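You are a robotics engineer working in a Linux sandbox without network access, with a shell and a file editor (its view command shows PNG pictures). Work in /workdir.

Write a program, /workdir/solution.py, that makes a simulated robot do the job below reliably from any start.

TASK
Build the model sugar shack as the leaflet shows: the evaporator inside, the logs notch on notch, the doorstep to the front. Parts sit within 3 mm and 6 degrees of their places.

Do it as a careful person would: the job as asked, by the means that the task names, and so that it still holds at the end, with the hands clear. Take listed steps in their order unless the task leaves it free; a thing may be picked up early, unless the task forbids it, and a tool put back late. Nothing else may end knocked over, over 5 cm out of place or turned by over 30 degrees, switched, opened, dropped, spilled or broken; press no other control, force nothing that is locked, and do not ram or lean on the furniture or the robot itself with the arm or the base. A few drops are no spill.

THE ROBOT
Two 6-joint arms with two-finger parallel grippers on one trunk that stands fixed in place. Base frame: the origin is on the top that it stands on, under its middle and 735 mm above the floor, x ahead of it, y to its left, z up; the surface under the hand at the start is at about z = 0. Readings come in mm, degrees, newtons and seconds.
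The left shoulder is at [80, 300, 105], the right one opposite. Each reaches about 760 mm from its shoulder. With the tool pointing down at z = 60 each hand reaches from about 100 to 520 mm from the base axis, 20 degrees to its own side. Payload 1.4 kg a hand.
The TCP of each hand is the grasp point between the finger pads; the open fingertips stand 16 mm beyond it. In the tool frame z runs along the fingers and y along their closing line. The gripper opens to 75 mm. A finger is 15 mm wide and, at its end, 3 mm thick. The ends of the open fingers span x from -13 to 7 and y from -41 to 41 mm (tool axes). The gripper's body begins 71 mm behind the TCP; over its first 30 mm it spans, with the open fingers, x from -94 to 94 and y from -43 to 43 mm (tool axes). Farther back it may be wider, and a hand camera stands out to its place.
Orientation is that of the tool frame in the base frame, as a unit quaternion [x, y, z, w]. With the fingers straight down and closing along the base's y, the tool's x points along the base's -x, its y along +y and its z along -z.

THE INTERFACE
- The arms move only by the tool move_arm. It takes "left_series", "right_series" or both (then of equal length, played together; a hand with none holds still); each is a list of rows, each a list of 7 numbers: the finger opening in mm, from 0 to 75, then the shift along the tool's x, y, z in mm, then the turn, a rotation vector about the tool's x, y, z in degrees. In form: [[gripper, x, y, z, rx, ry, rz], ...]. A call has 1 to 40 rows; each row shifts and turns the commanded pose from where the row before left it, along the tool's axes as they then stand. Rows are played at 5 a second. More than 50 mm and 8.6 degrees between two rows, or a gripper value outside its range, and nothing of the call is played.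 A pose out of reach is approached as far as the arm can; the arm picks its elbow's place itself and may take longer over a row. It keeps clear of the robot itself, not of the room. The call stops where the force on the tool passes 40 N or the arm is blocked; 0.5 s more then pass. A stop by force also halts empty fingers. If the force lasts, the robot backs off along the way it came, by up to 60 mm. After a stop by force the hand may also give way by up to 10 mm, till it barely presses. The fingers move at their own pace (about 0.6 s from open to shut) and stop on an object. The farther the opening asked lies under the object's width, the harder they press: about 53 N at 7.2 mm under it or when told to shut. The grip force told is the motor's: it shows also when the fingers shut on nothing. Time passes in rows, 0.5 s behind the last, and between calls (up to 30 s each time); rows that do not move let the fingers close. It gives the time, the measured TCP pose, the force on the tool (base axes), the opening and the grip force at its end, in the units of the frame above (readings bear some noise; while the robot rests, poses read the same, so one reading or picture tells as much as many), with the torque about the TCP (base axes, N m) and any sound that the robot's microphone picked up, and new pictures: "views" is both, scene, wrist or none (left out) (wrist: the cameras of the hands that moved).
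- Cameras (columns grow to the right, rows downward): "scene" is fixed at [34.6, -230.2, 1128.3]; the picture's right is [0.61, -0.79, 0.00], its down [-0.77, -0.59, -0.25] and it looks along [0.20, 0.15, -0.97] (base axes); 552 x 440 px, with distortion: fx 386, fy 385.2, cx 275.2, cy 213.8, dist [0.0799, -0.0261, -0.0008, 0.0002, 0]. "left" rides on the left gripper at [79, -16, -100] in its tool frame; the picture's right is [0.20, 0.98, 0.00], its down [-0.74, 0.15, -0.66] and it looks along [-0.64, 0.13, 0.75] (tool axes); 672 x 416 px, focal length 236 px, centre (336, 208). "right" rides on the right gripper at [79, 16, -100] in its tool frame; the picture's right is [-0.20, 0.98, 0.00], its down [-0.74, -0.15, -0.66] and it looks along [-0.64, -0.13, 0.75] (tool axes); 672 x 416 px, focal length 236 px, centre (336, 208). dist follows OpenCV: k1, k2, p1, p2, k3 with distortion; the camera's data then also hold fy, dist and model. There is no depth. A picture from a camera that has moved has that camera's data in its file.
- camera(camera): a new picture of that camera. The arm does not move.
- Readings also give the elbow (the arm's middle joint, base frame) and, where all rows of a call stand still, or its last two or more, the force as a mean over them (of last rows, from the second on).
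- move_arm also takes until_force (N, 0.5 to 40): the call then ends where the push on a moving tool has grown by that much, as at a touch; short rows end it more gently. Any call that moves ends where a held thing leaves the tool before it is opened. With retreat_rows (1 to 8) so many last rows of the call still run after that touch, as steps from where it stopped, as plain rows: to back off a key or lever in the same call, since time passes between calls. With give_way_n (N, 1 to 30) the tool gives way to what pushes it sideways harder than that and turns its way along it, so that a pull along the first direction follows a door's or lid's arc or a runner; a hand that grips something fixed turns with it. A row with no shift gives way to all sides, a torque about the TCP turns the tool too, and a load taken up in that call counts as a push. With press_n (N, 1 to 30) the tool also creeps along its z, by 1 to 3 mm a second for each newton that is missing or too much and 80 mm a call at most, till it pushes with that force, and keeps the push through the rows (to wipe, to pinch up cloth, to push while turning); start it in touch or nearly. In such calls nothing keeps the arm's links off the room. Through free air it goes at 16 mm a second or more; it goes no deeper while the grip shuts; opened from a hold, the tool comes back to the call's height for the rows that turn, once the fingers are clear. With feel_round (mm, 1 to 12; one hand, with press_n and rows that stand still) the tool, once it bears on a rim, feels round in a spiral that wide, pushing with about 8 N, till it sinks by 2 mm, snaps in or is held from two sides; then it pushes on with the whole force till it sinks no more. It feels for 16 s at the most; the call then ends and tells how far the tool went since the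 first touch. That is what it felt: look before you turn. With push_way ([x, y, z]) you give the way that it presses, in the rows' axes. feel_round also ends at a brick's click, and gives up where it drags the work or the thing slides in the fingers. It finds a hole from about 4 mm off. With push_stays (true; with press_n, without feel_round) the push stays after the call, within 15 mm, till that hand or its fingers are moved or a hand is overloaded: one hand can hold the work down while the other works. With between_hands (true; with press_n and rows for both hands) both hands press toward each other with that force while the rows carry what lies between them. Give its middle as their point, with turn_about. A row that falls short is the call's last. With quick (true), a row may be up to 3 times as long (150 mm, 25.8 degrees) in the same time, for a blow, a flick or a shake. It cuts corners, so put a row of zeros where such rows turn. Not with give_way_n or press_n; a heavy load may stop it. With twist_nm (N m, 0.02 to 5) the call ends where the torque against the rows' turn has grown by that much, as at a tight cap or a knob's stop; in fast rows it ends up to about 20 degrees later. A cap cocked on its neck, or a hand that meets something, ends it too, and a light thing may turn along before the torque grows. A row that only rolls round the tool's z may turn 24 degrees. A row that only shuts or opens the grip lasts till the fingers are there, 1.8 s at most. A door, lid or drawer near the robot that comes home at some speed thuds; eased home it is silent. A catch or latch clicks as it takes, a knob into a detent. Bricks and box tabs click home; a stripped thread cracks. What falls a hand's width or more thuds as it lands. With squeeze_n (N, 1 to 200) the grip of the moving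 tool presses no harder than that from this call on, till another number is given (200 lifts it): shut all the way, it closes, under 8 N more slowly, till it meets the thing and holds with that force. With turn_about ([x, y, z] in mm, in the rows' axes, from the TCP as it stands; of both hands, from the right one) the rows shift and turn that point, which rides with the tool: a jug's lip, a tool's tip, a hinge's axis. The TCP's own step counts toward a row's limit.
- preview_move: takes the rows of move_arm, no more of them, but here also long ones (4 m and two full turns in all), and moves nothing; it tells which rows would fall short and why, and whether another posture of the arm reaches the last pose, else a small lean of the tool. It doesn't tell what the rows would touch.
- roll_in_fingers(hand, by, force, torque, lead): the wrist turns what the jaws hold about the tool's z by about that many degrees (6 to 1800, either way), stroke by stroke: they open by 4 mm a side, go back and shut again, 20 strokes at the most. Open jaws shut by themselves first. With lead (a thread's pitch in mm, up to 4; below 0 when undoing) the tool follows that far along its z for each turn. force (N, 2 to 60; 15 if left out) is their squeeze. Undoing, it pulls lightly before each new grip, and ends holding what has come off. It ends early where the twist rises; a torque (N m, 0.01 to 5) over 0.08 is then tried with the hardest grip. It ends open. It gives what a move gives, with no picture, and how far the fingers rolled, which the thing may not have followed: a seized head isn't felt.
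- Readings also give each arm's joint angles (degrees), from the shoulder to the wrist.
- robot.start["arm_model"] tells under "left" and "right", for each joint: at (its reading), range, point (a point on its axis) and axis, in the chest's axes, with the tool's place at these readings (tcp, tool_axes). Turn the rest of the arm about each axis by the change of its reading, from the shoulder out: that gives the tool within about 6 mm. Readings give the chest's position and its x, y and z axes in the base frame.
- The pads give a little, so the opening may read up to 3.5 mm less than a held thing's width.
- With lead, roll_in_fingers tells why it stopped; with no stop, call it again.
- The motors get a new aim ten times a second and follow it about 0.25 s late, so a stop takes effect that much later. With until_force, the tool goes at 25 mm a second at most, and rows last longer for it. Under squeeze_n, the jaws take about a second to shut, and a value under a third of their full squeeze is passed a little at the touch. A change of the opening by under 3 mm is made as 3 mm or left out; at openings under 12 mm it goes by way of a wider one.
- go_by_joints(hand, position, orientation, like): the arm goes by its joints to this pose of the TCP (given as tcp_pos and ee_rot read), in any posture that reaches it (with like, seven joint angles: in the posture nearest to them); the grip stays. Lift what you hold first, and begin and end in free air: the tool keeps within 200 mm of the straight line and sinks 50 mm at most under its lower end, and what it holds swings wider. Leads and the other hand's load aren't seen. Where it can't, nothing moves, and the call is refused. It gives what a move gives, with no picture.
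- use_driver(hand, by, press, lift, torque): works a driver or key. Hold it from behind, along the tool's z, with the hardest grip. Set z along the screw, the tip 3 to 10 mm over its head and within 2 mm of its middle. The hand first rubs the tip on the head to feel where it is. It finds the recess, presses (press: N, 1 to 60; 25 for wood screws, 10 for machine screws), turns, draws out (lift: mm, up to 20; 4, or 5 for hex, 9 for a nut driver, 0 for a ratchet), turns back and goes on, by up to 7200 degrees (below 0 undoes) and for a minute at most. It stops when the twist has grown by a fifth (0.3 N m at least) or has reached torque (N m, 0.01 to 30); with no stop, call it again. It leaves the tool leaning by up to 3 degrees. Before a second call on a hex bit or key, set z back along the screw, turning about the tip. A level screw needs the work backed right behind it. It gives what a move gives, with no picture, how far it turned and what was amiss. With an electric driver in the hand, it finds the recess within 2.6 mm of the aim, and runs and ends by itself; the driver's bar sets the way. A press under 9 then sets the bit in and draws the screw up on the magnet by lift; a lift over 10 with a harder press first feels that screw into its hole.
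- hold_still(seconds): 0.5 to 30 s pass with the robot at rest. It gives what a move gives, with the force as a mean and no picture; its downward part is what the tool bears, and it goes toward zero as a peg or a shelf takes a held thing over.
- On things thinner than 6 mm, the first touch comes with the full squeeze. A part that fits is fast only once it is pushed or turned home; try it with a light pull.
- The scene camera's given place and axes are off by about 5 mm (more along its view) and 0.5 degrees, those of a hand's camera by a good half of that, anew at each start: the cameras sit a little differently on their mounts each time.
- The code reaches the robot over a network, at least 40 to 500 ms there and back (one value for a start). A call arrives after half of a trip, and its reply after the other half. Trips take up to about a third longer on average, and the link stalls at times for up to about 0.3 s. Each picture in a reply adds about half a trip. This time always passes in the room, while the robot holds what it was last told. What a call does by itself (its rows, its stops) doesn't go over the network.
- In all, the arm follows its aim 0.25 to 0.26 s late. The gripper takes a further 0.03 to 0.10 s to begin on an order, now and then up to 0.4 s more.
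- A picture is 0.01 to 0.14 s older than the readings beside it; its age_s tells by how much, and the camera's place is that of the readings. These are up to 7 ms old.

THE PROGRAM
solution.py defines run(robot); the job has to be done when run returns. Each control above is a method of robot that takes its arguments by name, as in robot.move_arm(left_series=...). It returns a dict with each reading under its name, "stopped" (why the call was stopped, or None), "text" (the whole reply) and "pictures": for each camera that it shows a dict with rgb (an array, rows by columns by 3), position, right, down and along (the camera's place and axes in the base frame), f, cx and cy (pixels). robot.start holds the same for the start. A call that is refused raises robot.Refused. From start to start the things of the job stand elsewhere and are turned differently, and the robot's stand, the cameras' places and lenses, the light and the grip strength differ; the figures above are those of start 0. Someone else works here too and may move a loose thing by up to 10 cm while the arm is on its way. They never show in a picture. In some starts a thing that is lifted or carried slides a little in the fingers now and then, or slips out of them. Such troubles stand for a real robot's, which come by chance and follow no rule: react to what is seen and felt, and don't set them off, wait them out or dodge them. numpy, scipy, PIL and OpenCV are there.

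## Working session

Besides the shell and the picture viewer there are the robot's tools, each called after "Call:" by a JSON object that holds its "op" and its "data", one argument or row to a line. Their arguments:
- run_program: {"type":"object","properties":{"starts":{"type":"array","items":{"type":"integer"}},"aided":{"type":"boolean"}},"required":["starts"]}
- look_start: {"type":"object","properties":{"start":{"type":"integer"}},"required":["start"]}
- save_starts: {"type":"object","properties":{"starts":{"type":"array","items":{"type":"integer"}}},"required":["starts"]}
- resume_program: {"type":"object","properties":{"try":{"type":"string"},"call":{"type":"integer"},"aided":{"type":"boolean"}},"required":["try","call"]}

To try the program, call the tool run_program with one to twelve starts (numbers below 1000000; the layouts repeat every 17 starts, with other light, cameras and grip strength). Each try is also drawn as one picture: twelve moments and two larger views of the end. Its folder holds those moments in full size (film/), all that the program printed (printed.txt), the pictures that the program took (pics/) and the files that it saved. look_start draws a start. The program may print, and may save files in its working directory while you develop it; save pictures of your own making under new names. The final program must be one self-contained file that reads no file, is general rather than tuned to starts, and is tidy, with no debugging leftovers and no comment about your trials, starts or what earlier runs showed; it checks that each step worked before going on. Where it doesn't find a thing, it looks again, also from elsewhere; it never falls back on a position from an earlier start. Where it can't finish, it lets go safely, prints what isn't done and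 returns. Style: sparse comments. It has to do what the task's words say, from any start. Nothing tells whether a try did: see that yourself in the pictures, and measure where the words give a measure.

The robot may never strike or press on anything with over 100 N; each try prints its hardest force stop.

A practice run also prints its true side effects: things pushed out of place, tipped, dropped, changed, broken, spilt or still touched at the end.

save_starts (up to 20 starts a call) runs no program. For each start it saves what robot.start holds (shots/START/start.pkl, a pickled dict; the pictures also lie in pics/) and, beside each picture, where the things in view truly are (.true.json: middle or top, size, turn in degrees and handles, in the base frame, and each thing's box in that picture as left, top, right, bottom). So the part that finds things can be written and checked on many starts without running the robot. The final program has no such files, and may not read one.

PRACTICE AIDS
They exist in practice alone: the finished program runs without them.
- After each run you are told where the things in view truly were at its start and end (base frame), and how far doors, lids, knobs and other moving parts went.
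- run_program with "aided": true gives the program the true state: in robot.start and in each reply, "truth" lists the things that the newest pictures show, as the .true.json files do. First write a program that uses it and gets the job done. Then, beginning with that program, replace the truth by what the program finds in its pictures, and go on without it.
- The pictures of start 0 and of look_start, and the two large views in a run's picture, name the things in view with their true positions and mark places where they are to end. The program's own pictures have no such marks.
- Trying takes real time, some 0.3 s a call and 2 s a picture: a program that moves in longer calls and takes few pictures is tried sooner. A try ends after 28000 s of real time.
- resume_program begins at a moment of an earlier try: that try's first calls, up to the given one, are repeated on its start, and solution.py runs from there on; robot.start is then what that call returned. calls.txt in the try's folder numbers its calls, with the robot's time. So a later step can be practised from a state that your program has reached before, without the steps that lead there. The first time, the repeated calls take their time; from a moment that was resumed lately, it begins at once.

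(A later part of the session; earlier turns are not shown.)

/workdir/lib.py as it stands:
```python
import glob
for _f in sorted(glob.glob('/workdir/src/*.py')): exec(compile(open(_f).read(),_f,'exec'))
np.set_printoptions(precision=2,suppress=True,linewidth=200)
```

```bash
cd /workdir && cat src/g_scene.py
```

```text
# ---------------------------------------------------------------- what is where

def level_axes(T):
    """The table's axes, in the frame T."""
    return pose(axes=T[:3, :3].T)


def on_table(T, mm, degrees):
    """Covariance of a pose that is only free to slide and turn on the table."""
    return spread((mm, mm, .15), (.2, .2, degrees), level_axes(T))


def overlap(kind, T, other, U):
    near = np.linalg.norm(T[:3, 3] - U[:3, 3]) < kind.shape.size + other.shape.size
    return near and min(a.hull.distance(carry(V, b.middle + .7 * (b.skin[::3] - b.middle))).min()
                        for a, b, V in ((kind, other, inv(T) @ U), (other, kind, inv(U) @ T))) < -1


class Thing(Frame):
    """A part that has been seen: on the table, in a hand or on the base."""

    def __init__(self, belief, kind):
        super().__init__(belief, None, SAME, WANDER)
        self.kind, self.evidence, self.closest, self.doubted, self.seen_in = kind, 0, 0, False, None
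        self.seat, self.in_hand, self.tumbled = None, None, False

    def lay(self, T, mm=50, degrees=20):
        self.parent, self.local = None, self.kind.laid(T)
        self.loosen(on_table(self.local, mm, degrees), 0)


class Scene:
    def __init__(self, robot):
        self.robot, self.belief, self.rng = robot, Belief(), np.random.default_rng(1)
        self.arms = [Arm(robot, side, self.belief) for side in ('left', 'right')]
        self.overhead = Frame(self.belief, None, camera_pose(robot.start['pictures']['scene']), spread((5, 5, 8), .6))
        self.things, self.table_colours, self.outlines = [], {}, {}
        self.upset = set()

    def all_of(self, kind):
        return sorted((thing for thing in self.things if thing.kind is kind), key=lambda thing: -thing.evidence)

    def loose(self, kind):
        return [thing for thing in self.all_of(kind) if thing.parent is None]

    def missing(self):
        return [kind for kind in KINDS
                if sum(thing.evidence >= 2 and not thing.doubted for thing in self.all_of(kind)) < kind.count]

    def group(self, thing):
        """The thing and what is built on it."""
        return [thing] + [other for other in self.things if other.parent is thing]

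    def parts(self, thing):
        return [(member.kind, SAME if member is thing else member.local) for member in self.group(thing)]

    def forget(self, thing):
        if len(self.group(thing)) == 1:
            self.things.remove(thing)
            self.belief.remove(thing)

    def bodies(self, but=()):
        return [(thing.kind.shape, thing.placed()) for thing in self.things if thing not in but]

    def in_the_way(self, kind, T, but=()):
        return [thing for thing in self.things if thing not in but and overlap(kind, T, thing.kind, thing.placed())]

    def view(self, picture, camera):
        view = View(picture, camera, *self.table_colours.get(camera, ()))
        self.table_colours[camera] = [view.table_colour]
        return view

    def hand_outline(self, arm):
        width = round(arm.held_width if arm.held else arm.width)
        if width not in self.outlines:
            self.outlines[width] = finger_outline(width)
        return [(shape, inv(arm.camera.local)) for shape in self.outlines[width]]

    def hiders(self, view, but=()):
        """All else that may be in a picture, in its camera's frame."""
        bodies, own = [(STAND, SAME)] + self.bodies(but), []
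        for arm in self.arms:
            if arm.camera is view.camera:
                bodies += arm.link_bodies(LINKS[:1])
                own = self.hand_outline(arm)
            else:
                bodies += arm.link_bodies(LINKS) + arm.hand_bodies()
        back = inv(view.camera.placed())
        return own + [(shape, back @ T) for shape, T in bodies]

    def calibrate(self, arm, picture):
        """Learn from the fingers how the camera sits on the hand."""
        (fingers, T), roots = self.hand_outline(arm)
        view = self.view(picture, arm.camera)
        fit = view.fit([(fingers, SAME)], T, self.belief.doubt(arm.tool.seen_from(arm.camera)[1]), [roots], 3)
        if fit and fit.match > .4:
            self.absorb(view, arm.tool, fit, spread(.15, .08))

    def absorb(self, view, frame, fit, noise):
        T, J = frame.seen_from(view.camera)
        softer = np.linalg.inv(np.eye(6) + fit.information @ noise)
        pull = fit.pull + fit.information @ pose_twist(inv(T) @ fit.frame)
        self.belief.update(J, softer @ fit.information, softer @ pull)

    def learn(self, view, thing, fit):
        points = fit.edges['points']
        depth, span = np.median(points[:, 2]), np.linalg.norm(points.std(0)) * 3 + 5
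        pixel = depth / view.focal[0]
        self.absorb(view, thing, fit, spread(np.array([.25, .25, .25 + .5 * depth / span]) * pixel,
                                             np.degrees(.5 * pixel / span), inv(fit.frame) @ pose(points.mean(0))))

    def confirm(self, view, thing, fit):
        self.learn(view, thing, fit)
        thing.evidence = min(max(thing.evidence, 0) + min(.8 * fit.share + fit.count / 200, 2), 5)
        thing.closest, thing.doubted, thing.seen_in = max(thing.closest, fit.area), False, view

    def match(self, view, thing, extra=spread(.5, .4)):
        """Fit a thing to the picture from where it is believed to be."""
        T, J = thing.seen_from(view.camera)
        return view.match(self.parts(thing), T, self.belief.doubt(J) + extra, self.hiders(view, self.group(thing)))

    def rematch(self, view, parts, T, hiders, changes):
        """The best fit of something on the table from a rough pose, or from one that looks nearly the same."""
        kind, camera = parts[0][0], view.camera.placed()

        def loosely(T):
            doubt = self.belief.doubt(adjoint(inv(T)) @ view.camera.jacobian())
            return view.match(parts, T, doubt + on_table(camera @ T, 3 + kind.shape.size / 40, 8), hiders)

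        fit = loosely(T)
        if fit is None or fit.match < .6 or fit.match > .97 and kind.count > 1:
            return fit
        others = [loosely(fit.frame @ change) for change in changes]
        return max([fit] + [other for other in others if other and other.score > 1.02 * fit.score
                            and other.count > .8 * fit.count], key=lambda fit: fit.score)

    def track(self, view, thing, closely):
        fit, group, kind = self.match(view, thing), self.group(thing), thing.kind
        if fit is None:
            return None
        if len(group) > 1 and fit.match > .66:
            return self.confirm(view, thing, fit)
        if fit.share > .4 and (closely or fit.match < SURE):
            other = self.rematch(view, self.parts(thing), fit.frame, self.hiders(view, group),
                                 kind.lookalikes + kind.rolls * (closely and thing.tumbled))
            margin = 1.03 if fit.area > .5 * thing.closest else 1.25
            if other and other.match > LIKELY and other.score > margin * fit.score and other.count > .8 * fit.count:
                T = view.camera.placed() @ other.frame
                if not self.in_the_way(kind, T, group):
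                    thing.lay(T)
                    fit = other
        if fit.match > LIKELY:
            self.confirm(view, thing, fit)
        elif fit.share > .5 and fit.area > 120 and fit.match < .65:
            thing.evidence -= 1 if fit.colour > -.3 else 2.5
            thing.doubted = True
        return fit

    def discover(self, view, kinds, shaky):
        """Look for things in what the sure ones leave of the picture. Shaky ones yield to what fits better."""
        camera, found = view.camera.placed(), []
        hiders = self.hiders(view, [member for thing in shaky for member in self.group(thing)])
        uncovered = 1 - cv2.dilate(view.covered(hiders), np.ones((3, 3)))
        for kind in kinds:
            house = [thing for thing in self.loose(kind) if len(self.group(thing)) > 1]
            parts = self.parts(*house) if house else [(kind, SAME)]
            for rest in kind.rests if kind in self.upset else kind.rests[:1]:
                free = uncovered.copy()
                for T in view.guesses(kind, rest, free, self.rng):
                    fit = self.rematch(view, parts, inv(camera) @ T, hiders, kind.lookalikes)
                    if fit and fit.match > LIKELY - .06 * len(house) and fit.count > (25 if fit.share > .5 else 150):
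                        found.append((kind, fit, house))
                        free[view.covered([(kind.shape, fit.frame)]) > 0] = 0
        for kind, fit, house in sorted(found, key=lambda find: -find[1].merit):
            T = kind.laid(camera @ fit.frame)
            rivals = house + self.in_the_way(kind, T, self.group(*house) if house else ())
            if all(thing in shaky and shaky[thing].merit + .04 * fit.count < fit.merit for thing in rivals):
                thing = next((rival for rival in rivals if rival.kind is kind), None) or Thing(self.belief, kind)
                for rival in set(rivals) - {thing}:
                    self.forget(rival)
                self.things += [thing] * (thing not in self.things)
                shaky.pop(thing, None)
                thing.lay(T)
                thing.tumbled = kind in self.upset
                self.confirm(view, thing, fit)

    def observe(self, picture, camera, kinds=(), focus=()):
        """Follow the known things in a picture, and look for new ones of the given kinds and for those amiss."""
        view, shaky = self.view(picture, camera), {}
        for kind in KINDS:
            for thing in self.loose(kind):
                fit = self.track(view, thing, thing in focus or bool(kinds) and kind.count == 1)
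                if fit and fit.match < SURE and fit.share > .5:
                    shaky[thing] = fit
        for thing in focus:
            fit = thing.parent and self.match(view, thing, spread(.3, .3))
            if fit and fit.match > .72 and fit.count > 40:
                self.confirm(view, thing, fit)
        kinds = [kind for kind in KINDS if kind in kinds or any(thing.doubted for thing in self.loose(kind))]
        if kinds:
            self.discover(view, kinds, shaky)
        for thing in list(self.things):
            if thing.evidence < 0 or thing.doubted and thing.kind not in self.missing():
                self.forget(thing)
        return view

    def drop_surplus(self):
        for kind in set(KINDS) - set(self.missing()):
            self.upset.discard(kind)
            for thing in self.all_of(kind)[kind.count:]:
                if thing.evidence < 2:
                    self.forget(thing)

    def hold(self, arm, thing, grip):
        """The pads have closed on a thing, which has come to lie flat between them."""
        axes, play = inv(grip.grasp), .25 + (grip.span - grip.width) / 5
        thing.local = thing.local @ grip.pick @ axes
        thing.attach(arm.tool, spread((play, 3, play), (3, play, 3), grip.grasp))
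        thing.constrain(arm.tool, axes, spread((50, .25, 50), (.4, 90, .4), grip.grasp))
        arm.held, arm.held_width, thing.in_hand = thing, grip.width, None

    def best_of(self, view, thing, freedoms):
        """Fit a thing with ever more freedom, as long as that explains the picture clearly better."""
        best = self.match(view, thing, spread(.3, .3))
        for freedom in freedoms:
            fit = None if best and best.match > .96 else self.match(view, thing, freedom)
            if fit and (best is None or fit.score > 1.1 * best.score and fit.count > .8 * best.count):
                best = fit
        return best

    def follow_held(self, view, arm):
        """Learn how a thing lies in the fingers, at first and whenever it has slid."""
        thing = arm.held
        slide = spread((1.5, .1, 1.5), (.15, 3, .15), inv(thing.local)) + spread((0, 0, 4), 0, level_axes(thing.placed()))
        fit = self.best_of(view, thing, [slide, 9 * slide])
        if fit is None or fit.match < .6:
            return
        if thing.in_hand is not None:
            change = pose_twist(inv(thing.in_hand) @ fit.frame)
            if change @ fit.information @ change < .2 * fit.count * fit.score:
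                return
        if thing.in_hand is not None or gap(fit.frame, thing.seen_from(view.camera)[0])[0] > 3:
            thing.loosen(slide)
        self.learn(view, thing, fit)
        thing.in_hand = fit.frame

    def release(self, arm, frame, seat):
        thing, arm.held = arm.held, None
        if frame:
            thing.parent, thing.local, thing.seat = frame, seat, seat
            thing.loosen(spread((.8, .8, .4), (.5, .5, .8), level_axes(seat)), 0)
        else:
            thing.lay(thing.placed(), 2, 3)

    def lose(self, thing):
        """A thing has fallen, and may lie any way up."""
        self.upset.add(thing.kind)
        self.forget(thing)

    def check_seat(self, view, thing):
        """Measure a part on the base; False if it lies off its seat."""
        astray = spread(3, 4, pose(thing.kind.middle))
        fit = self.best_of(view, thing, [astray, 6 * astray])
        if fit is None or fit.match < .6:
            if fit and fit.share > .4 and fit.colour < 0:
                self.lose(thing)
                raise Trouble(f'the {thing.kind.name} has left its place')
            return True
        T = inv(thing.parent.seen_from(view.camera)[0]) @ fit.frame
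        ends = thing.kind.middle + np.ptp(thing.kind.shape.corners, axis=0) * np.r_[np.eye(3), -np.eye(3)] * .35
        seated = np.linalg.norm(carry(T, ends) - carry(thing.seat, ends), axis=1).max() < 3.3
        if not seated:
            thing.loosen(astray)
        self.learn(view, thing, fit)
        return seated
```

```bash
cd /workdir && cat src/h_job.py; cat spy.py x_dev.py snap.py sn.py tr.py sm.py ed.py build.py
```

```text
# ---------------------------------------------------------------- the job

SPOTS = np.array([(x, y, 15) for x in range(0, 701, 30) for y in range(-690, 691, 30)
                  if 60 < np.hypot(x - 60, abs(y) - 300) < 660], float)
UNSEEN = Shape([(np.vstack([box((530, 900), 700, (0, 1)), box((680, 900), 700, (280, 281))]), 'any'),
                (box((-300, 900), 900, (0, 150)), 'any')])
RETRIES = np.array([0, 0, 1, -1, 1j, -1j]) * 1.2  # offsets along and across the line of sight


class Builder:
    def __init__(self, robot):
        self.robot, self.scene, self.steps = robot, Scene(robot), leaflet_steps()
        self.arms, self.rng = self.scene.arms, self.scene.rng
        self.hints, self.tried = [np.array([300, 0, 0])], None

    @property
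    def base(self):
        return self.scene.all_of(BASE)[0]

    def other(self, arm):
        return self.arms[self.arms[0] is arm]

    def obstacles(self, arm, but=None, unseen=()):
        """What the arm has to keep clear of while the other one is parked."""
        other = self.other(arm)
        bodies = [(STAND_ZONE, SAME), *unseen, *other.link_bodies(LINK_ZONES, other.parking)]
        return Obstacles(bodies + self.scene.bodies([but]))

    def move(self, arm, goal, unseen=()):
        other = self.other(arm)
        bodies = [(STAND_ZONE, SAME), *unseen, *other.link_bodies(LINK_ZONES), *other.hand_bodies()]
        path = find_path(arm, goal, Obstacles(bodies + self.scene.bodies([arm.held])), self.rng)
        if path is None:
            raise Trouble(f'the {arm.side} arm finds no free way')
        arm.travel(path)

    def park(self, arm, unseen=()):
        if abs(arm.q - arm.parking).max() > 4:
            self.move(arm, arm.parking, unseen)

    def go(self, arm, goal, opening=None, unseen=()):
        self.park(self.other(arm), unseen)
        opening = arm.opening if arm.held or opening is None else opening
        if opening < arm.opening:
            arm.grip(opening)
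        self.move(arm, goal, unseen)
        if opening > arm.opening:
            arm.grip(opening)

    def look(self, arm, kinds=(), focus=()):
        view = self.scene.observe(arm.picture(), arm.camera, kinds, focus)
        if arm.held:
            self.scene.follow_held(view, arm)
        return view

    def begin(self):
        pictures = self.robot.start['pictures']
        for arm in self.arms:
            self.scene.calibrate(arm, pictures[arm.side])
        self.scene.observe(pictures['scene'], self.scene.overhead, [LEAFLET])
        for arm in self.arms:
            self.scene.observe(pictures[arm.side], arm.camera, KINDS)
            arm.travel([arm.q - (0, 20, 0, 0, 0, 0)])

    def search(self, kinds, arms, unseen=()):
        """Look over the table from above, and again from other places, till these kinds are complete."""
        for attempt in range(4):
            need = np.ones(len(SPOTS))
            for arm in arms:
                postures, sights = viewpoints(arm, SPOTS, self.rng, 180)
                clear = arm.clearance(postures, self.obstacles(arm, arm.held, unseen), 75) > 20
                for _ in range(12):
                    missing = set(kinds) & set(self.scene.missing())
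                    if not missing and arm.pictures >= 4:
                        break
                    hints = self.hints + [thing.placed()[:3, 3] for kind in missing for thing in self.scene.loose(kind)
                                          if thing.evidence < 2 or thing.doubted]
                    near = np.exp(-(np.linalg.norm(SPOTS[:, None] - hints, axis=2).min(1) / 110) ** 2)
                    gains = clear * (np.minimum(sights, need) @ ((SPOTS[:, 1] * arm.sign > -100) + 8 * near))
                    best = (gains / (250 + np.linalg.norm(postures - arm.q, axis=1))).argmax()
                    if gains[best] < 22 and arm.pictures >= 4:
                        break
                    clear[best] = False
                    try:
                        self.go(arm, postures[best], 75, unseen)
                    except Trouble:
                        continue
                    self.look(arm, missing)
                    need = np.maximum(need - sights[best], 0)
            missing = set(kinds) & set(self.scene.missing())
            if not missing:
                break
            if attempt:
                self.scene.upset |= missing
        self.scene.drop_surplus()

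    def free_spots(self, thing, count):
        """Upright poses for a thing on bare table between the arms."""
        others = Obstacles([(STAND_ZONE, SAME)] + self.scene.bodies([thing]))
        for _ in range(count * 10):
            T = pose((self.rng.uniform(120, 480), self.rng.uniform(-330, 330), 0)) @ turn(Z, self.rng.uniform(0, 360))
            T = T @ thing.kind.rests[0]
            if others.clearance(carry(T, thing.kind.skin)[None], 0, 22, table=False)[0] > 21:
                count -= 1
                yield T
            if not count:
                break

    def plan(self, step):
        """A grip that brings a part to its place, or else to a spot on the table from where one does."""
        kind, base = step.kind, self.base.placed()
        things = [thing for thing in self.scene.loose(kind) if not thing.doubted]
        things = [step.thing] if step.thing in self.scene.things and not step.thing.doubted else things
        if not things:
            raise Trouble(f'no {kind.name} is to be found')
        sources, goal, away = {thing: thing.placed() for thing in things}, base @ step.seat, base[:3, :3] @ step.away
        planner = GripPlanner(self.arms, kind, self.obstacles)
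        best = planner.best(sources, goal, away)
        if best and best.cost < 2.2:
            return best
        thing = best.thing if best else things[self.rng.integers(len(things))]
        limit = best.cost - 1 if best else 12
        for spot in self.free_spots(thing, 25 if best else 60):
            second = planner.best({thing: spot}, goal, away, limit)
            first = second and planner.best({thing: sources[thing]}, spot, limit=2 * (limit - second.cost))
            if first:
                best, limit = first, second.cost + .5 * first.cost - .2
                best.spot = spot
        if best is None:
            raise Trouble(f'no hand can bring the {kind.name} to its place')
        return best

    def take(self, grip, away):
        arm, thing, kind = grip.arm, grip.thing, grip.thing.kind

        def tool(height):
            return shifted(thing.placed() @ grip.pick, height * way.way)

        self.tried = arm, thing.placed() @ grip.pick
        for attempt in range(4):
            way = access(arm, kind, thing.placed(), grip.pick, grip.span + TAKING, self.obstacles(arm, thing), away)
            if not way.room or attempt == 3:
                raise Trouble(f'the {kind.name} does not lie as planned')
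            if attempt and arm.miss(tool(way.rise)) < 15:
                break
            self.go(arm, arm.inverse(tool(way.rise)), way.opening)
            view = self.look(arm, focus=[thing])
            if thing.seen_in is not view:
                thing.doubted = True
                raise Trouble(f'the {kind.name} is not where it was')
        if abs(arm.opening - way.opening) > 2:
            arm.grip(way.opening)
        arm.settle(tool(way.rise), 2.5, 3)
        arm.follow(tool, way.rise, 2)
        arm.settle(tool(0), 1.3, 4)
        arm.grip(grip.width - 10)
        if not -4.5 < arm.width - grip.width < 2:
            arm.grip(way.opening)
            arm.follow(tool, 0, way.rise)
            thing.doubted = True
            raise Trouble(f'the fingers missed the {kind.name}')
        self.scene.hold(arm, thing, grip)
        start = arm.tool.placed()
        arm.follow(lambda height: shifted(start, way_in(height, away)), 0, way.lift)
        self.look(arm)

    def put(self, arm, step, frame):
        """Lower the held part into its seat on a frame (None for the table) and let it go."""
        thing, kind, holders = arm.held, arm.held.kind, list({holder.thing: 0 for holder in step.holders})
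        away, aside = frame.placed()[:3, :3] @ step.away if frame else step.away, 0 * Z

        def place(height):
            seat = blend(step.seat, step.target(), np.clip(height - step.depth + 4, 0, 2) / 2)
            return shifted((frame.placed() if frame else SAME) @ seat, way_in(height, away) + aside)

        def tool(height):
            return place(height) @ S @ inv(thing.local)

        for attempt in range(4):
            grasp, obstacles = inv(thing.local), self.obstacles(arm, thing)
            costs = reach_costs(arm, place(0) @ kind.symmetries @ grasp)
            ways = [(access(arm, kind, place(0) @ S, grasp, arm.held_width + LEAVING, obstacles, away), S, cost)
                    for S, cost in zip(kind.symmetries, costs) if cost < np.inf]
            way, S, _ = min(ways, key=lambda way: way[0].cost + way[2], default=(None, None, None))
            if not way or not way.room or attempt == 3:
                raise Trouble(f'the {kind.name} cannot be put down as it is held')
            if attempt and arm.miss(tool(way.lift)) < 15:
                break
            self.tried = arm, tool(0)
            self.go(arm, arm.inverse(tool(way.lift)))
            self.look(arm, focus=holders)
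            if frame and frame.doubted:
                raise Trouble('the base is not where it was')
        arm.settle(tool(way.lift), 2, 3)
        gate = step.depth + 3
        arm.follow(tool, way.lift, gate + 3)
        sight = arm.camera.placed()[:2, 2] @ (1, 1j)
        for offset in RETRIES * sight / abs(sight):
            aside = np.array([offset.real, offset.imag, 0])
            if frame:
                self.look(arm, focus=holders)
                arm.settle(tool(gate + 1.5), .8, 2, thing)
                arm.settle(tool(gate), .45, 6, thing)
            seated = self.lower(arm, tool, gate) or not frame
            for holder in holders:
                holder.loosen(on_table(holder.placed(), .5, .3))
            if seated:
                break
            arm.follow(tool, step.depth, gate + 3)
        else:
            arm.follow(tool, gate + 3, way.lift)
            thing.tumbled = True
            raise Trouble(f'the {kind.name} does not go into its place')
        arm.relax()
        arm.grip(way.opening)
        self.scene.release(arm, frame, step.seat @ S)
        start = arm.tool.placed()
        arm.follow(lambda height: shifted(start, height * way.way), 0, way.rise)
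        return self.look(arm, focus=holders)

    def lower(self, arm, tool, gate):
        """Let the held part down in short steps; False if it is held up on the way."""
        corners = carry(arm.held.local, arm.held.kind.shape.corners)

        def height():
            return (carry(arm.tool.placed(), corners) - carry(tool(0), corners))[:, 2].max()

        for goal in np.r_[np.arange(gate - 2, .5, -2), 0, -.7]:
            arm.nudge(arm.inverse(tool(goal)))
            if height() > goal + 2.8:
                arm.nudge(arm.inverse(tool(goal)))
                if height() > goal + 2.8:
                    break
        return height() < 2.4

    def set_down(self, arm):
        """Put what the hand holds on the table."""
        thing, kind, obstacles = arm.held, arm.held.kind, self.obstacles(arm, arm.held)
        grasp = inv(thing.local)
        spots = np.array([spot @ S for spot in self.free_spots(thing, 150) for S in kind.symmetries])
        costs = reach_costs(arm, spots @ grasp) + np.linalg.norm((spots - thing.placed())[:, :3, 3], axis=1) / 400
        nearest = [k for k in np.argsort(costs)[:25] if costs[k] < np.inf]
        costs = [costs[k] + access(arm, kind, spots[k], grasp, arm.held_width + LEAVING, obstacles).cost for k in nearest]
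        if min(costs, default=np.inf) == np.inf:
            raise Trouble(f'there is no room to set the {kind.name} down')
        self.put(arm, Step(kind, spots[nearest[np.argmin(costs)]]), None)

    def build(self, step):
        """One attempt at a step; True once its part is seated."""
        arm, spot = next((arm for arm in self.arms if arm.held), None), None
        if arm is None:
            grip = self.plan(step)
            arm, spot = grip.arm, grip.spot
            self.take(grip, self.base.placed()[:3, :3] @ step.away * (grip.thing.parent is not None))
        step.thing = arm.held
        if spot is None:
            return self.scene.check_seat(self.put(arm, step, self.base), step.thing)
        self.put(arm, Step(step.kind, spot), None)
        return False

    def recover(self, again):
        """After trouble: get clear, find what is amiss, and set down a part that keeps making trouble."""
        if self.tried:
            self.tried[0].shunned.append(self.tried[1])
        self.tried = None
        for arm in self.arms:
            if arm.has_dropped():
                thing, arm.held = arm.held, None
                self.hints = [thing.placed()[:3, 3] * (1, 1, 0)]
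                self.scene.lose(thing)
            start = arm.tool.placed()
            if (arm.clearance(arm.q[None], self.obstacles(arm, arm.held), arm.width)[0] < 6
                    and arm.chain.leeway(arm.inverse(shifted(start, 25 * Z))) > 1):
                arm.follow(lambda height: shifted(start, height * Z), 0, 25)
        missing = self.scene.missing()
        if missing:
            self.search(missing, sorted(self.arms, key=lambda arm: (bool(arm.held), abs(arm.q - arm.parking).max() < 4)))
        for arm in self.arms:
            if arm.held and again:
                self.set_down(arm)

    def complete(self, step):
        troubles = 0
        for arm in self.arms:
            arm.shunned.clear()
        for attempt in range(10):
            try:
                if troubles:
                    self.recover(troubles % 2 == 0)
                if self.build(step):
                    return True
            except (Trouble, self.robot.Refused) as trouble:
                print(trouble)
                troubles += 1
        return False

    def withdraw(self):
        """Set down what is held and take the hands away."""
        for arm in self.arms:
            for attempt in range(3):
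                try:
                    if attempt:
                        self.recover(False)
                    if arm.held:
                        self.set_down(arm)
                    self.park(arm)
                    break
                except (Trouble, self.robot.Refused) as trouble:
                    print(trouble)

    def run(self):
        self.begin()
        self.search(KINDS, self.arms[::-1], [(UNSEEN, SAME)])
        left = list(itertools.dropwhile(self.complete, self.steps))
        self.withdraw()
        print('Not in place: ' + ', '.join(step.kind.name for step in left) if left else 'The sugar shack is built.')


def run(robot):
    Builder(robot).run()
import pickle,time,traceback,os,copy
np.set_printoptions(precision=2,suppress=True,linewidth=220)
LOG=open('trace.txt','w');B=None
def say(*a): print(*a,file=LOG,flush=True)
def now(): return max(a.reply['time_s'] for a in B.arms)
def tw(T): v=pose_twist(T);return np.r_[v[:3],np.degrees(v[3:])]
def wrap(cls,name,before=None,after=None):
    f=getattr(cls,name)
    def g(s,*a,**k):
        c=before(s,*a,**k) if before else None
        r=f(s,*a,**k)
        if after: after(c,r,s,*a,**k)
        return r
    setattr(cls,name,g)
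def world_err(A,T): return np.r_[A[:3,3]-T[:3,3],np.degrees(Rotation.from_matrix(A[:3,:3]@T[:3,:3].T).as_rotvec())]
wrap(Arm,'nudge',lambda s,g:(s.q,s.aim),lambda c,r,s,g:say('   nudge z%.1f'%s.forward(g)[2,3],'err',world_err(s.tool.placed(),s.forward(g)),'dq',s.q-g,'lag',s.aim-s.q))
wrap(Arm,'travel',None,lambda c,r,s,p,*a:say('  travel',s.side,'t%.0f'%now(),len(p),'to',s.tool.placed()[:3,3].round(),'q',s.q.round(),'err',world_err(s.tool.placed(),s.forward(p[-1]))[:3]))
wrap(Arm,'grip',None,lambda c,r,s,o:say('  grip',o,'->',s.width,s.reply[s.side+'_grasp_force']))
_m=View.match
def m(s,parts,T,prior,hiders):
    f=_m(s,parts,T,prior,hiders)
    if f: f.kind=parts[0][0];f.thing=None;f.start=T;s.__dict__.setdefault('fits',[]).append(f)
    return f
View.match=m
def learned(c,r,s,view,thing,fit): fit.thing=thing
wrap(Scene,'learn',None,learned)
def save_view(view,tag):
    s=1.5;im=cv2.resize(view.rgb[:,:,::-1].astype(np.uint8),None,fx=s,fy=s,interpolation=cv2.INTER_CUBIC)
    for f in view.__dict__.get('fits',[]):
        if f.thing or getattr(f,'show',0):
            for p,m in zip(f.edges['pixels'],f.matched): cv2.circle(im,tuple(np.int32(((p+.5)*s-.5)*16)),12,((255,255,0) if f.thing else (0,255,255)) if m else (255,0,255),-1,cv2.LINE_AA,4)
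    os.makedirs('ov',exist_ok=True);cv2.imwrite('ov/%s.jpg'%tag,im[::-1,::-1],[1,90])
N=[0]
def looked(c,view,s,arm,*a,**k):
    N[0]+=1;save_view(view,'%03d'%N[0])
    say('  look #%d'%N[0],arm.side,'call',CALLS[0],'shift',world_err(arm.tool.placed(),c[0]),' '.join('%s%.2f'%(f.kind.name[:3],f.match) for f in view.__dict__.get('fits',[]) if f.thing),'+',[t.kind.name for t in s.scene.things if t not in c[1]],'-',[t.kind.name for t in c[1] if t not in s.scene.things],'?',[t.kind.name for t in s.scene.things if t.doubted])
    for t in s.scene.all_of(BASE):
        if t in c[2] and t.seen_in is view: say('       base shift rel tool',world_err(c[0]@inv(arm.tool.placed())@t.placed(),c[2][t]))
wrap(Builder,'look',lambda s,arm,*a,**k:(arm.tool.placed(),list(s.scene.things),{t:t.placed() for t in s.scene.things}),looked)
def held(c,r,s,view,arm):
    L=view.__dict__.get('fits',[])[c[0]:]
    for f in L:
        f.show=1;d=pose_twist(inv(c[2])@f.frame) if c[2] is not None else np.zeros(6)
        say('       held fit m%.2f n%d px%.2f'%(f.match,f.count,np.sqrt(d@f.information@d/f.count/f.score)),'tool-axes shift',world_err(arm.camera.local@f.frame,arm.camera.local@f.start),'belief shift',world_err(arm.held.local,c[1]) if arm.held else None)
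wrap(Scene,'follow_held',lambda s,view,arm:(len(view.__dict__.get('fits',[])),arm.held.local,arm.held.in_hand),held)
def truth(view):
    arm=next((a for a in B.arms if a.camera is view.camera),None);T=arm and arm.reply.get('truth')
    if not T: return
    T=[t for v in T.values() for t in v] if isinstance(T,dict) else T
    for t in T:
        if t['name']=='model base': TB[:]=[t]
    if not TB: return
    b=B.base.placed();yaw=np.degrees(np.arctan2(b[1,0],b[0,0]));y=TB[0]['yaw'];y+=180*round((yaw-y)/180)
    F=pose((*TB[0]['centre'][:2],0))@turn(Z,y);out=[]
    for i,st in enumerate(B.steps):
        if st.thing and st.thing.parent is B.base:
            c=st.kind.shape.corners;c=carry(st.seat,(c.min(0)+c.max(0))/2)[0]
            D=[(carry(inv(F),t['centre'])[0]-c,t) for t in T if st.kind.name in t['name']]
            D=[d for d in D if np.linalg.norm(d[0])<8.5]
            if D: d,t=min(D,key=lambda d:np.linalg.norm(d[0]));TR[i]=d;out.append('%d:%s'%(i,','.join('%.0f'%(v+0.) for v in d.round()+0.))+('/t%s'%t['tilt'] if t.get('tilt') not in (0,180,None) else ''))
    say('  TRUTH base',TB[0]['centre'][:2],y,' '.join(out))
TB=[];TR={}
def checked(c,r,s,view,thing,*a):
    for f in view.__dict__.get('fits',[])[c:]: f.show=1;say('  CHECK',r,'m%.2f s%.3f n%d share %.1f'%(f.match,f.score,f.count,f.share),world_err(inv(thing.parent.seen_from(view.camera)[0])@f.frame,thing.seat))
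    say('  SEATS',' '.join('%d:%s'%(i,','.join('%.1f'%v for v in world_err(st.thing.local,st.thing.seat)[:3])) for i,st in enumerate(B.steps) if st.thing and st.thing.parent is B.base and i>=max(k for k,q in enumerate(B.steps) if q.thing is thing)-3))
    save_view(view,'%03d'%N[0])
    try: truth(view)
    except Exception: say(traceback.format_exc()[-300:].replace('Traceback','TB'),str([a.reply.get('truth') for a in B.arms])[:600])
wrap(Scene,'check_seat',lambda s,view,*a:len(view.__dict__.get('fits',[])),checked)
def planned(c,g,s,step):
    T=g.thing.placed()@g.pick;say(' PLAN',step.kind.name,g.arm.side,'cost %.1f'%g.cost,'at',g.thing.placed()[:3,3].round(),'grasp',g.grasp[:3,3].round(),'w',g.width,g.span,'tilt %.0f'%np.degrees(np.arccos(-T[2,2].clip(-1,1))),'spot',None if g.spot is None else g.spot[:3,3].round(),'cpu %.1f'%(time.process_time()-c))
wrap(Builder,'plan',lambda s,step:time.process_time(),planned)
wrap(Builder,'build',lambda s,step:say('STEP',s.steps.index(step),step.kind.name,'t%.0f'%now(),'call',CALLS[0]))
wrap(Builder,'put',lambda s,*a,**k:say(' PUT call',CALLS[0]))
wrap(Builder,'lower',None,lambda c,r,s,arm,tool,gate:say('  LOWER',r,'err',world_err(arm.tool.placed(),tool(0)),'aim',(tool(gate)-tool(0))[:2,3]))
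wrap(Builder,'search',lambda s,kinds,*a:say(' SEARCH',[k.name for k in kinds]),lambda c,r,s,*a:say(' searched; missing',[k.name for k in s.scene.missing()],'t%.0f'%now(),[(t.kind.name[:3],*t.placed()[:2,3].round().astype(int).tolist()) for t in s.scene.things]))
_ti=Trouble.__init__
def ti(s,*a): say(' TROUBLE',*a,'call',CALLS[0]);_ti(s,*a)
Trouble.__init__=ti
CALLS=[0]
class Count:
    def __init__(s,r): s.r=r;s.start=r.start;s.Refused=r.Refused
    def __getattr__(s,n):
        def f(**k):
            try: o=getattr(s.r,n)(**k)
            except s.Refused as e: say(' REFUSED',n,e);raise
            CALLS[0]+=1
            for l in o.get('text','').split('\n'):
                if 'out of reach' in l or 'sound' in l.lower(): say(' TEXT',l[:200])
            return o
        return f
def spy_run(robot):
    global B
    if type(robot).__name__!='Mock':
        from dev import Log
        robot=Log(robot)
    say('TRUTHFORMAT',str(robot.start.get('truth'))[:300])
    B=Builder(Count(robot));cfg={};exec(open('/workdir/cfg.py').read(),cfg)
    if cfg.get('STEPS'): B.steps=B.steps[:cfg['STEPS']]
    try: B.run()
    except Exception: say(traceback.format_exc());print(traceback.format_exc()[-600:])
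    if TR: print('true offsets',' '.join('%d:%s'%(i,','.join('%.0f'%v for v in d.round()+0.)) for i,d in sorted(TR.items()) if np.linalg.norm(d)>2))
    say('END t%.0f'%now(),'calls',CALLS[0],'pics',N[0],'cpu %.0f'%time.process_time())
    print('t%.0f'%now(),'calls',CALLS[0],'pics',N[0])
import snap
def snapshot(s,picture,camera,kinds=(),focus=()):
    if B is None or picture['rgb'].shape[0]<50 or os.getcwd().startswith('/tmp/mock'): return
    os.makedirs('snap',exist_ok=True);keep=s.outlines;s.outlines={};R=[a.reply for a in s.arms]
    for a in s.arms: a.reply={k:v for k,v in a.reply.items() if k!='pictures'}
    pic={**picture,'rgb':cv2.imencode('.png',picture['rgb'])[1]}
    snap.dump(globals(),dict(B=B,picture=pic,camera=camera,kinds=list(kinds),focus=focus),'snap/%03d.pkl'%(N[0]+1));s.outlines=keep
    for a,r in zip(s.arms,R): a.reply=r
wrap(Scene,'observe',snapshot)
_run=run
def run(robot):
    import sys;sys.path.insert(0,'/workdir')
    exec(open('/workdir/spy.py').read(),globals())
    spy_run(robot)
import pickle,numpy as np,glob,io,os,cv2
def dump(g,obj,path):
    names={id(v):k for k,v in g.items() if isinstance(v,(g['Kind'],g['Shape'],type)) and k[0]!='_' and (k.isupper() or k in('Builder','Scene','Thing','Arm','Chain','Frame','Belief','Step','Shape','Kind'))}
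    class P(pickle.Pickler):
        def persistent_id(s,o):
            if id(o) in names: return names[id(o)]
            if isinstance(o,g['View']) or type(o).__name__=='Count': return 'none'
    with open(path,'wb') as f: P(f,4).dump(obj)
def load(g,path):
    class U(pickle.Unpickler):
        def persistent_load(s,k): return None if k=='none' else g[k]
    with open(path,'rb') as f: return U(f).load()
import os;os.environ.setdefault('OMP_NUM_THREADS','1');os.environ.setdefault('OPENBLAS_NUM_THREADS','1')
import lib,snap
from lib import *
from mont import mont
from replay import draw,yaw
def get(run,n):
    s=Fit(**snap.load(vars(lib),'/workdir/runs/%s/snap/%03d.pkl'%(run,n)));s.picture['rgb']=cv2.imdecode(s.picture['rgb'],1);s.S=s.B.scene
    s.arm=next((a for a in s.S.arms if a.camera is s.camera),None);return s
def tw(T): v=pose_twist(T);return np.r_[v[:3],np.degrees(v[3:])]
def werr(A,T): return np.r_[A[:3,3]-T[:3,3],np.degrees(Rotation.from_matrix(A[:3,:3]@T[:3,:3].T).as_rotvec())]
def crop(view,fit,s=4,pad=25,dots=True,size=None):
    P=fit.edges['pixels'];lo=np.maximum(P.min(0)-pad,0).astype(int);hi=np.minimum(P.max(0)+pad,(view.width,view.height)).astype(int)
    if size: s=size/(hi-lo).max()
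    im=cv2.resize(view.rgb[lo[1]:hi[1],lo[0]:hi[0],::-1].astype(np.uint8),None,fx=s,fy=s,interpolation=cv2.INTER_CUBIC)
    if dots:
        for p,m in zip(P,fit.matched): cv2.circle(im,tuple(np.int32(((p-lo+.5)*s-.5)*16)),20,(255,255,0) if m else (255,0,255),-1,cv2.LINE_AA,4)
    im=im[::-1,::-1]
    if size: im=np.pad(im,((0,size+2-im.shape[0]),(0,size+2-im.shape[1]),(0,0)))
    return im.copy()
import pickle,sys,numpy as np
def log(run):
    f=open('/workdir/runs/%s/log.pkl'%run,'rb');L=[]
    while True:
        try: L.append(pickle.load(f))
        except EOFError: return L
def moves(run):
    "changes of things lying on the table"
    seen={}
    for i,(n,kw,o) in enumerate(log(run)):
        for t in o.get('truth') or []:
            c=np.array(t['centre']);key=(t['name'],*np.round(c).astype(int).tolist(),round(t['yaw']),t['tilt'])
            if key not in seen:
                near=[k for k in seen if k[0]==key[0] and np.abs(np.subtract(k[1:4],key[1:4])).max()<=1 and k[5]==key[5]]
                if not near and t['foot_top_z'][0]<2 and i: print(i,'t%.0f'%o['time_s'],key)
            seen[key]=i
if __name__=='__main__':
    for r in sys.argv[1:]:
        print(r,[(t['name'],t['centre'],t['tilt']) for t in log(r)[0][2]['truth'] if t['tilt']]);moves(r)
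import re,sys,glob,numpy as np
V=lambda s:[np.array(x.split(),float) for x in re.findall(r'\[([-\d. e]+)\]',s)]
for d in sorted(sum([glob.glob('runs/%s*'%a) for a in sys.argv[1:]],[])):
    out=[];last=None
    for l in open(d+'/trace.txt'):
        w=l.split()
        if l.startswith('STEP'):
            if w[1]!=last: out.append(' | %s%s'%(w[2][:2],w[1]))
            last=w[1]
        if ' PLAN' in l: out.append(' %s%s%s'%('L' if ' left' in l else 'R',re.search(r'tilt (\d+)',l)[1],'' if 'spot None' in l else '*'))
        if 'LOWER' in l: out.append(' ok' if 'True' in l else ' x%.0f'%V(l)[0][2])
        if 'CHECK' in l and 'False' in l: out.append(' BAD')
        if 'TROUBLE' in l: out.append(' !'+''.join(x[0] for x in w[-6:-2]))
        if 'SEARCH' in l and last: out.append(' S')
        if 'Traceback' in l: out.append(' CRASH')
        if l.startswith('END'): out.append(' END '+w[1])
    s=''.join(out);s=re.sub(r'\| (..\d+) ([LR]\d+) ok (?=\||END)','',s)
    print(d[5:],s[:int(700)])
def sub(f,a,b,n=1):
    s=open(f).read();assert s.count(a)>=1,(f,a);assert n==0 or s.count(a)==n,(f,a,s.count(a));open(f,'w').write(s.replace(a,b))
def between(f,a,b,new):
    s=open(f).read();i=s.index(a);j=s.index(b,i+1) if b else len(s);open(f,'w').write(s[:i]+new+s[j:])
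GEO,B,V,K,A,P,G,H=['/workdir/src/%s.py'%n for n in 'a_geom b_parts c1_vision d_belief e_arm f_plan g_scene h_job'.split()]
import sys,glob
def source(extra=(),skip=()):
    return '\n\n'.join(open(f).read() for f in sorted(glob.glob('/workdir/src/*.py')) if not any(s in f for s in skip))+''.join('\n\n'+open(f).read() for f in extra)
if __name__=='__main__':
    open('/workdir/solution.py','w').write(source(sys.argv[1:]))
```

```bash
cd /workdir && python3 sm.py 022; python3 tr.py 022_start16 022_start10 022_start15 022_start12 022_start1 | cut -c1-200 | head -80; cat dev.py lib.py | head -60; ls runs | tail -20
```

```text
022_start0  | ga14 R30 x2 ok | ch19 R20* ok L20 !fmtc S L20 !fmtc S L20 !fmtc S L20 !fmtc S L20* ok L20 !fmtc S L20 !fmtc S L20 !fmtc S L20 !fmtc END t1367
022_start1  | lo13 L0 !nwiw S L20 ok | ga14 R22* ok L20 x2 x2 ok | ga15 R10* ok L10 ok | cu17 R0* ok L30 ok | ba18 L30 ok BAD BAD BAD L31 x3 x3 ok | ch19 R30 !aiih !aiih ok R40 ok END t1348
022_start10  | lo12 L10 !nwiw S L0 !nwiw S L20 x3 x4 x3 x3 x3 x3 !giip x4 x3 x3 x3 x2 x3 !giip ok R10 !nlap S !ltip !ltip !ltip !ltip !ltip END t959
022_start12  | ga14 R20 !nwiw S R20 ok | ga15 R20* ok L10 ok | ro16 R31 x6 x4 x4 x9 x8 x8 !giip x6 x8 x7 x6 x9 x8 !giip ok R0* ok L30 x5 x5 x5 x5 x5 x6 !giip x6 x6 x6 x5 x6 x6 !giip ok L0* ok L20 x6 x6 x6 x6 x6 x6 !giip x6 x6 x7 x6 x6 x6 !giip ok L50 x6 x6 x5 x6 x5 x6 !giip x6 x5 x6 x5 x5 x5 !giip ok END t1808
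022_start13  | sh2 L0* ok R0 ok | sh6 L0* ok R0 ok | sh10 L0* ok R10 ok | ga14 R10 x3 ok | ga15 R8* ok R10 ok END t1275
022_start15  | do0 R0* ok R20 ok | ev1 R10 !nwiw S R20 ok | lo8 L10 ok BAD BAD BAD L9 ok | lo9 L10 ok BAD BAD BAD L9 ok BAD BAD BAD L18 ok | lo12 L10 !mtll S L10 !nwiw S L10 !nwiw S L10 !nwiw S L10 ok BAD BAD BAD R19 ok | lo13 L20 !nwiw S L20 !nwiw S L10 !nwiw S L10 ok | ga14 R20 x6 x6 x6 x6 x7 x7 !giip x7 x7 x6 x8 x8 x8 !giip ok L20 x6 x6 x6 x7 x6 x6 !giip x6 x6 x6 x5 x5 x6 !giip ok L10 x8 x8 x8 x8 x7 x7 !giip x7 x7 x7 x8 x7 x7 !giip ok R30 x6 x6 x5 x6 x6 x6 !giip x6 x5 x5 x5 x5 x5 !giip ok L30 x7 x6 x6 x6 x6 x6 !giip x7 x6 x6 x6 x6 x5 !giip ok END t2034
022_start16  | lo5 L0 !nwiw S L0 ok | lo8 L0 !nwiw S L0 ok | lo9 L0 !nwiw S L0 ok | lo12 L0 !nwiw S L0 !nwiw S L0 !nwiw S L0 ok | lo13 L0 !nwiw S L0* !nwiw S L0* !nwiw S L0* !nwiw S L0* !nwiw S L0* !nwiw S L0* !nwiw S L0* !nwiw S L30* !nwiw S L30* ok END t1483
022_start2  | ga14 R0* ok L10 ok | cu17 L10 !aiih !aiih ok L30 ok | ch19 R10* ok L20 ok END t1271
022_start3  | ev1 L10 ok BAD BAD BAD L5 ok BAD BAD BAD L6 x5 x7 x7 ok BAD BAD BAD L5 ok BAD BAD BAD L6 x6 x5 x8 x8 x9 x9 !giip x9 x9 x9 x9 x9 ok BAD BAD BAD L8 !nwiw S !itbf S !etip S !itbf END t1992
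022_start5  | lo9 L10 ok BAD BAD BAD L9 ok | ga15 !gtip !gtip !gtip !gtip !gtip !gtip !gtip !gtip !gtip !gtip END t1157
022_start7  | ga15 R40* ok L10 ok | ro16 R10* ok L20 ok END t1070
022_start9  | sh11 L10* ok R10 ok END t1357
022_start16 []
178 t286 ('white cupola', 488, -223, 15, -163, 0)
247 t381 ('long log', 158, 290, 9, -77, 82)
247 t381 ('long log', 232, 243, 9, -67, 98)
270 t424 ('long log', 496, 255, 10, -92, 0)
442 t663 ('long log', 423, 302, 9, -89, 1)
590 t884 ('long log', 233, 243, 9, -67, 96)
742 t1464 ('long log', 228, -119, 9, 34, 83)
746 t1469 ('long log', 228, -119, 9, 34, 82)
022_start10 []
79 t154 ('white cupola', 518, -19, 15, -86, 0)
352 t473 ('short log', 462, 424, 10, -5, 0)
466 t602 ('short log', 475, 470, 9, 3, 2)
533 t676 ('long log', 444, 214, 9, -132, 90)
557 t718 ('long log', 444, 214, 9, -132, 89)
751 t888 ('long log', 221, -109, 11, -166, 90)
755 t892 ('long log', 222, -109, 9, -166, 90)
022_start15 []
21 t42 ('white cupola', 376, -424, 15, -95, 0)
324 t409 ('long log', 320, 200, 9, -73, 102)
368 t458 ('short log', 481, 494, 10, 41, 0)
648 t732 ('short log', 490, 366, 10, -3, 1)
682 t769 ('long log', 321, 200, 9, -73, 111)
683 t770 ('long log', 324, 201, 9, -73, 127)
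684 t771 ('long log', 289, 254, 9, -93, 67)
684 t771 ('long log', 332, 203, 9, -73, 180)
689 t775 ('long log', 299, 254, 9, -81, 90)
689 t775 ('long log', 351, 205, 9, -81, 75)
690 t776 ('long log', 270, 249, 9, -82, 85)
690 t776 ('long log', 352, 205, 9, -81, 67)
691 t777 ('long log', 270, 249, 9, -82, 87)
692 t778 ('long log', 272, 250, 9, -82, 77)
756 t899 ('long log', 352, 205, 9, -81, 63)
757 t900 ('long log', 350, 206, 12, -81, 63)
1110 t1290 ('gable', 330, 164, 25, 122, 0)
1300 t1467 ('gable', 451, 170, 25, 22, 1)
1302 t1468 ('gable', 453, 170, 25, 22, 0)
1508 t1647 ('gable', 270, 22, 25, 25, 0)
1534 t1681 ('gable', 269, 20, 26, 24, 1)
1721 t1842 ('gable', 259, 142, 25, -64, 1)
1725 t1845 ('gable', 259, 141, 24, -64, 0)
1908 t2017 ('gable', 323, 175, 25, -59, 1)
1912 t2020 ('gable', 324, 174, 24, -59, 0)
022_start12 []
362 t434 ('long log', 410, 298, 10, -90, 1)
650 t799 ('gable', 663, -297, 27, -7, 22)
665 t820 ('gable', 159, -137, 25, -169, 1)
669 t824 ('gable', 158, -136, 24, -169, 0)
732 t907 ('red roof', 442, -140, 37, -84, 4)
945 t1102 ('red roof', 406, -128, 33, -102, 0)
980 t1140 ('red roof', 168, -64, 33, -90, 0)
1004 t1172 ('red roof', 166, -62, 35, -90, 1)
1204 t1354 ('red roof', 387, 288, 33, -3, 1)
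1205 t1355 ('red roof', 387, 289, 33, -3, 0)
1236 t1388 ('red roof', 221, 279, 33, -99, 0)
1453 t1594 ('red roof', 370, 305, 33, -72, 0)
1677 t1794 ('red roof', 377, 301, 33, -75, 0)
022_start1 []
27 t59 ('white cupola', 395, -337, 15, 125, 0)
462 t568 ('short log', 491, 467, 9, -1, 0)
501 t610 ('short log', 522, 518, 9, -8, 1)
637 t772 ('gable', 621, -256, 26, -7, 20)
652 t791 ('gable', 267, 75, 25, 167, 1)
656 t795 ('gable', 267, 75, 24, 167, 0)
767 t920 ('gable', 247, 27, 25, -98, 1)
771 t923 ('gable', 247, 27, 24, -98, 0)
836 t1000 ('red roof', 464, -103, 40, -87, 6)
837 t1000 ('red roof', 462, -102, 40, -87, 6)
896 t1066 ('white cupola', 313, -181, 15, -94, 0)
923 t1102 ('white cupola', 312, -181, 15, -94, 1)
import os, sys, time, pickle, glob
import numpy as np
from scipy.spatial.transform import Rotation as Rot
from kin import *

class Log:
    def __init__(s,robot):
        s.r=robot; s.start=robot.start; s.Refused=robot.Refused; s.f=open('log.pkl','wb'); s.put('start',{},robot.start)
    def put(s,name,kw,o):
        d=dict(o)
        if 'pictures' in d and d['pictures']:
            d['pictures']={c:{**{k:v for k,v in p.items() if k!='rgb'},'sum':int(p['rgb'].sum())} for c,p in d['pictures'].items()}
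        pickle.dump((name,kw,d),s.f); s.f.flush()
    def __getattr__(s,n):
        def f(**kw):
            o=getattr(s.r,n)(**kw); s.put(n,kw,o); return o
        return f

class Arm:
    def __init__(s,robot,side):
        s.r=robot;s.side=side;s.last=robot.start
        s.k=Kin(robot.start['arm_model'][side],np.array(robot.start['chest position']))
        s.p,s.R=s.read();s.g=75;s.q=s.k.at.copy()
    def read(s):
        return np.array(s.last[s.side+'_tcp_pos']),Rot.from_quat(s.last[s.side+'_ee_rot']).as_matrix()
    def ok(s,p,R):
        q,e=s.k.ik(np.array(p,float),R)
        return q if e<.1 and (q>=s.k.rng[:,0]+2).all() and (q<=s.k.rng[:,1]-2).all() and q[2]>30 else None
    def go(s,p,R,views='none',step=30,hold=1,joint=False,quiet=False,**kw):
        p=np.array(p,float)
        q=s.ok(p,R)
        if q is None:
            print('unreachable',s.side,p,s.k.ik(p,R)); return None
        rv=Rot.from_matrix(s.R.T@R).as_rotvec()
        n=int(max(1,np.ceil(np.linalg.norm(p-s.p)/step),np.ceil(np.degrees(np.linalg.norm(rv))/7)))
        way=[(s.p+(p-s.p)*i/n,s.R@Rot.from_rotvec(rv*i/n).as_matrix()) for i in range(1,n+1)]
        if joint or any(s.ok(*w) is None for w in way[:-1]):
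            n=int(n*1.4)+1
            way=[s.k.fk(s.q+(q-s.q)*i/n) for i in range(1,n)]+[(p,R)]
        rows=[]
        for a,A in way:
            rows.append([s.g,*(s.R.T@(a-s.p)),*np.degrees(Rot.from_matrix(s.R.T@A).as_rotvec())]);s.p,s.R=a,A
        rows+=[[s.g,0,0,0,0,0,0]]*hold
        s.q=q
        s.last=s.r.move_arm(**{s.side+'_series':[[float(x) for x in r] for r in rows]},views=views,**kw)
        a,A=s.read()
        if not quiet: print(s.side[0],s.last['time_s'],p.round(1),'err',(a-p).round(1),np.degrees(Rot.from_matrix(A@R.T).as_rotvec()).round(1),'F',s.last[s.side+'_force'],s.last['stopped'],'dq',(np.array(s.last[s.side+'_joint angles'])[[0,1,3,4,5,6]]-q).round(1))
        return s.last
    def look(s,at,dist,az,el,off=15,roll=0,views='wrist'):
        "camera at dist from the point; az: heading of view; el: view angle from the vertical; off: angle from tool z"
        d=np.array([np.sin(np.radians(el))*np.cos(np.radians(az)),np.sin(np.radians(el))*np.sin(np.radians(az)),-np.cos(np.radians(el))])
        R=down(az,el-off)@Rot.from_euler('z',roll,degrees=True).as_matrix()
        p=np.array(at)-dist*d-R@np.array([79,-16 if s.side=='left' else 16,-100])
        return p,R

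def hand_pts(side,g=75):
    P=[]
    for sg in (-1,1):
        for z in np.linspace(16,-71,9):
            t=(16-z)/87
016_start5
016_start7
017_start0
018_start0
018_start5
019_start9
020_start5
021_start5
022_start0
022_start1
022_start10
022_start12
022_start13
022_start15
022_start16
022_start2
022_start3
022_start5
022_start7
022_start9
```

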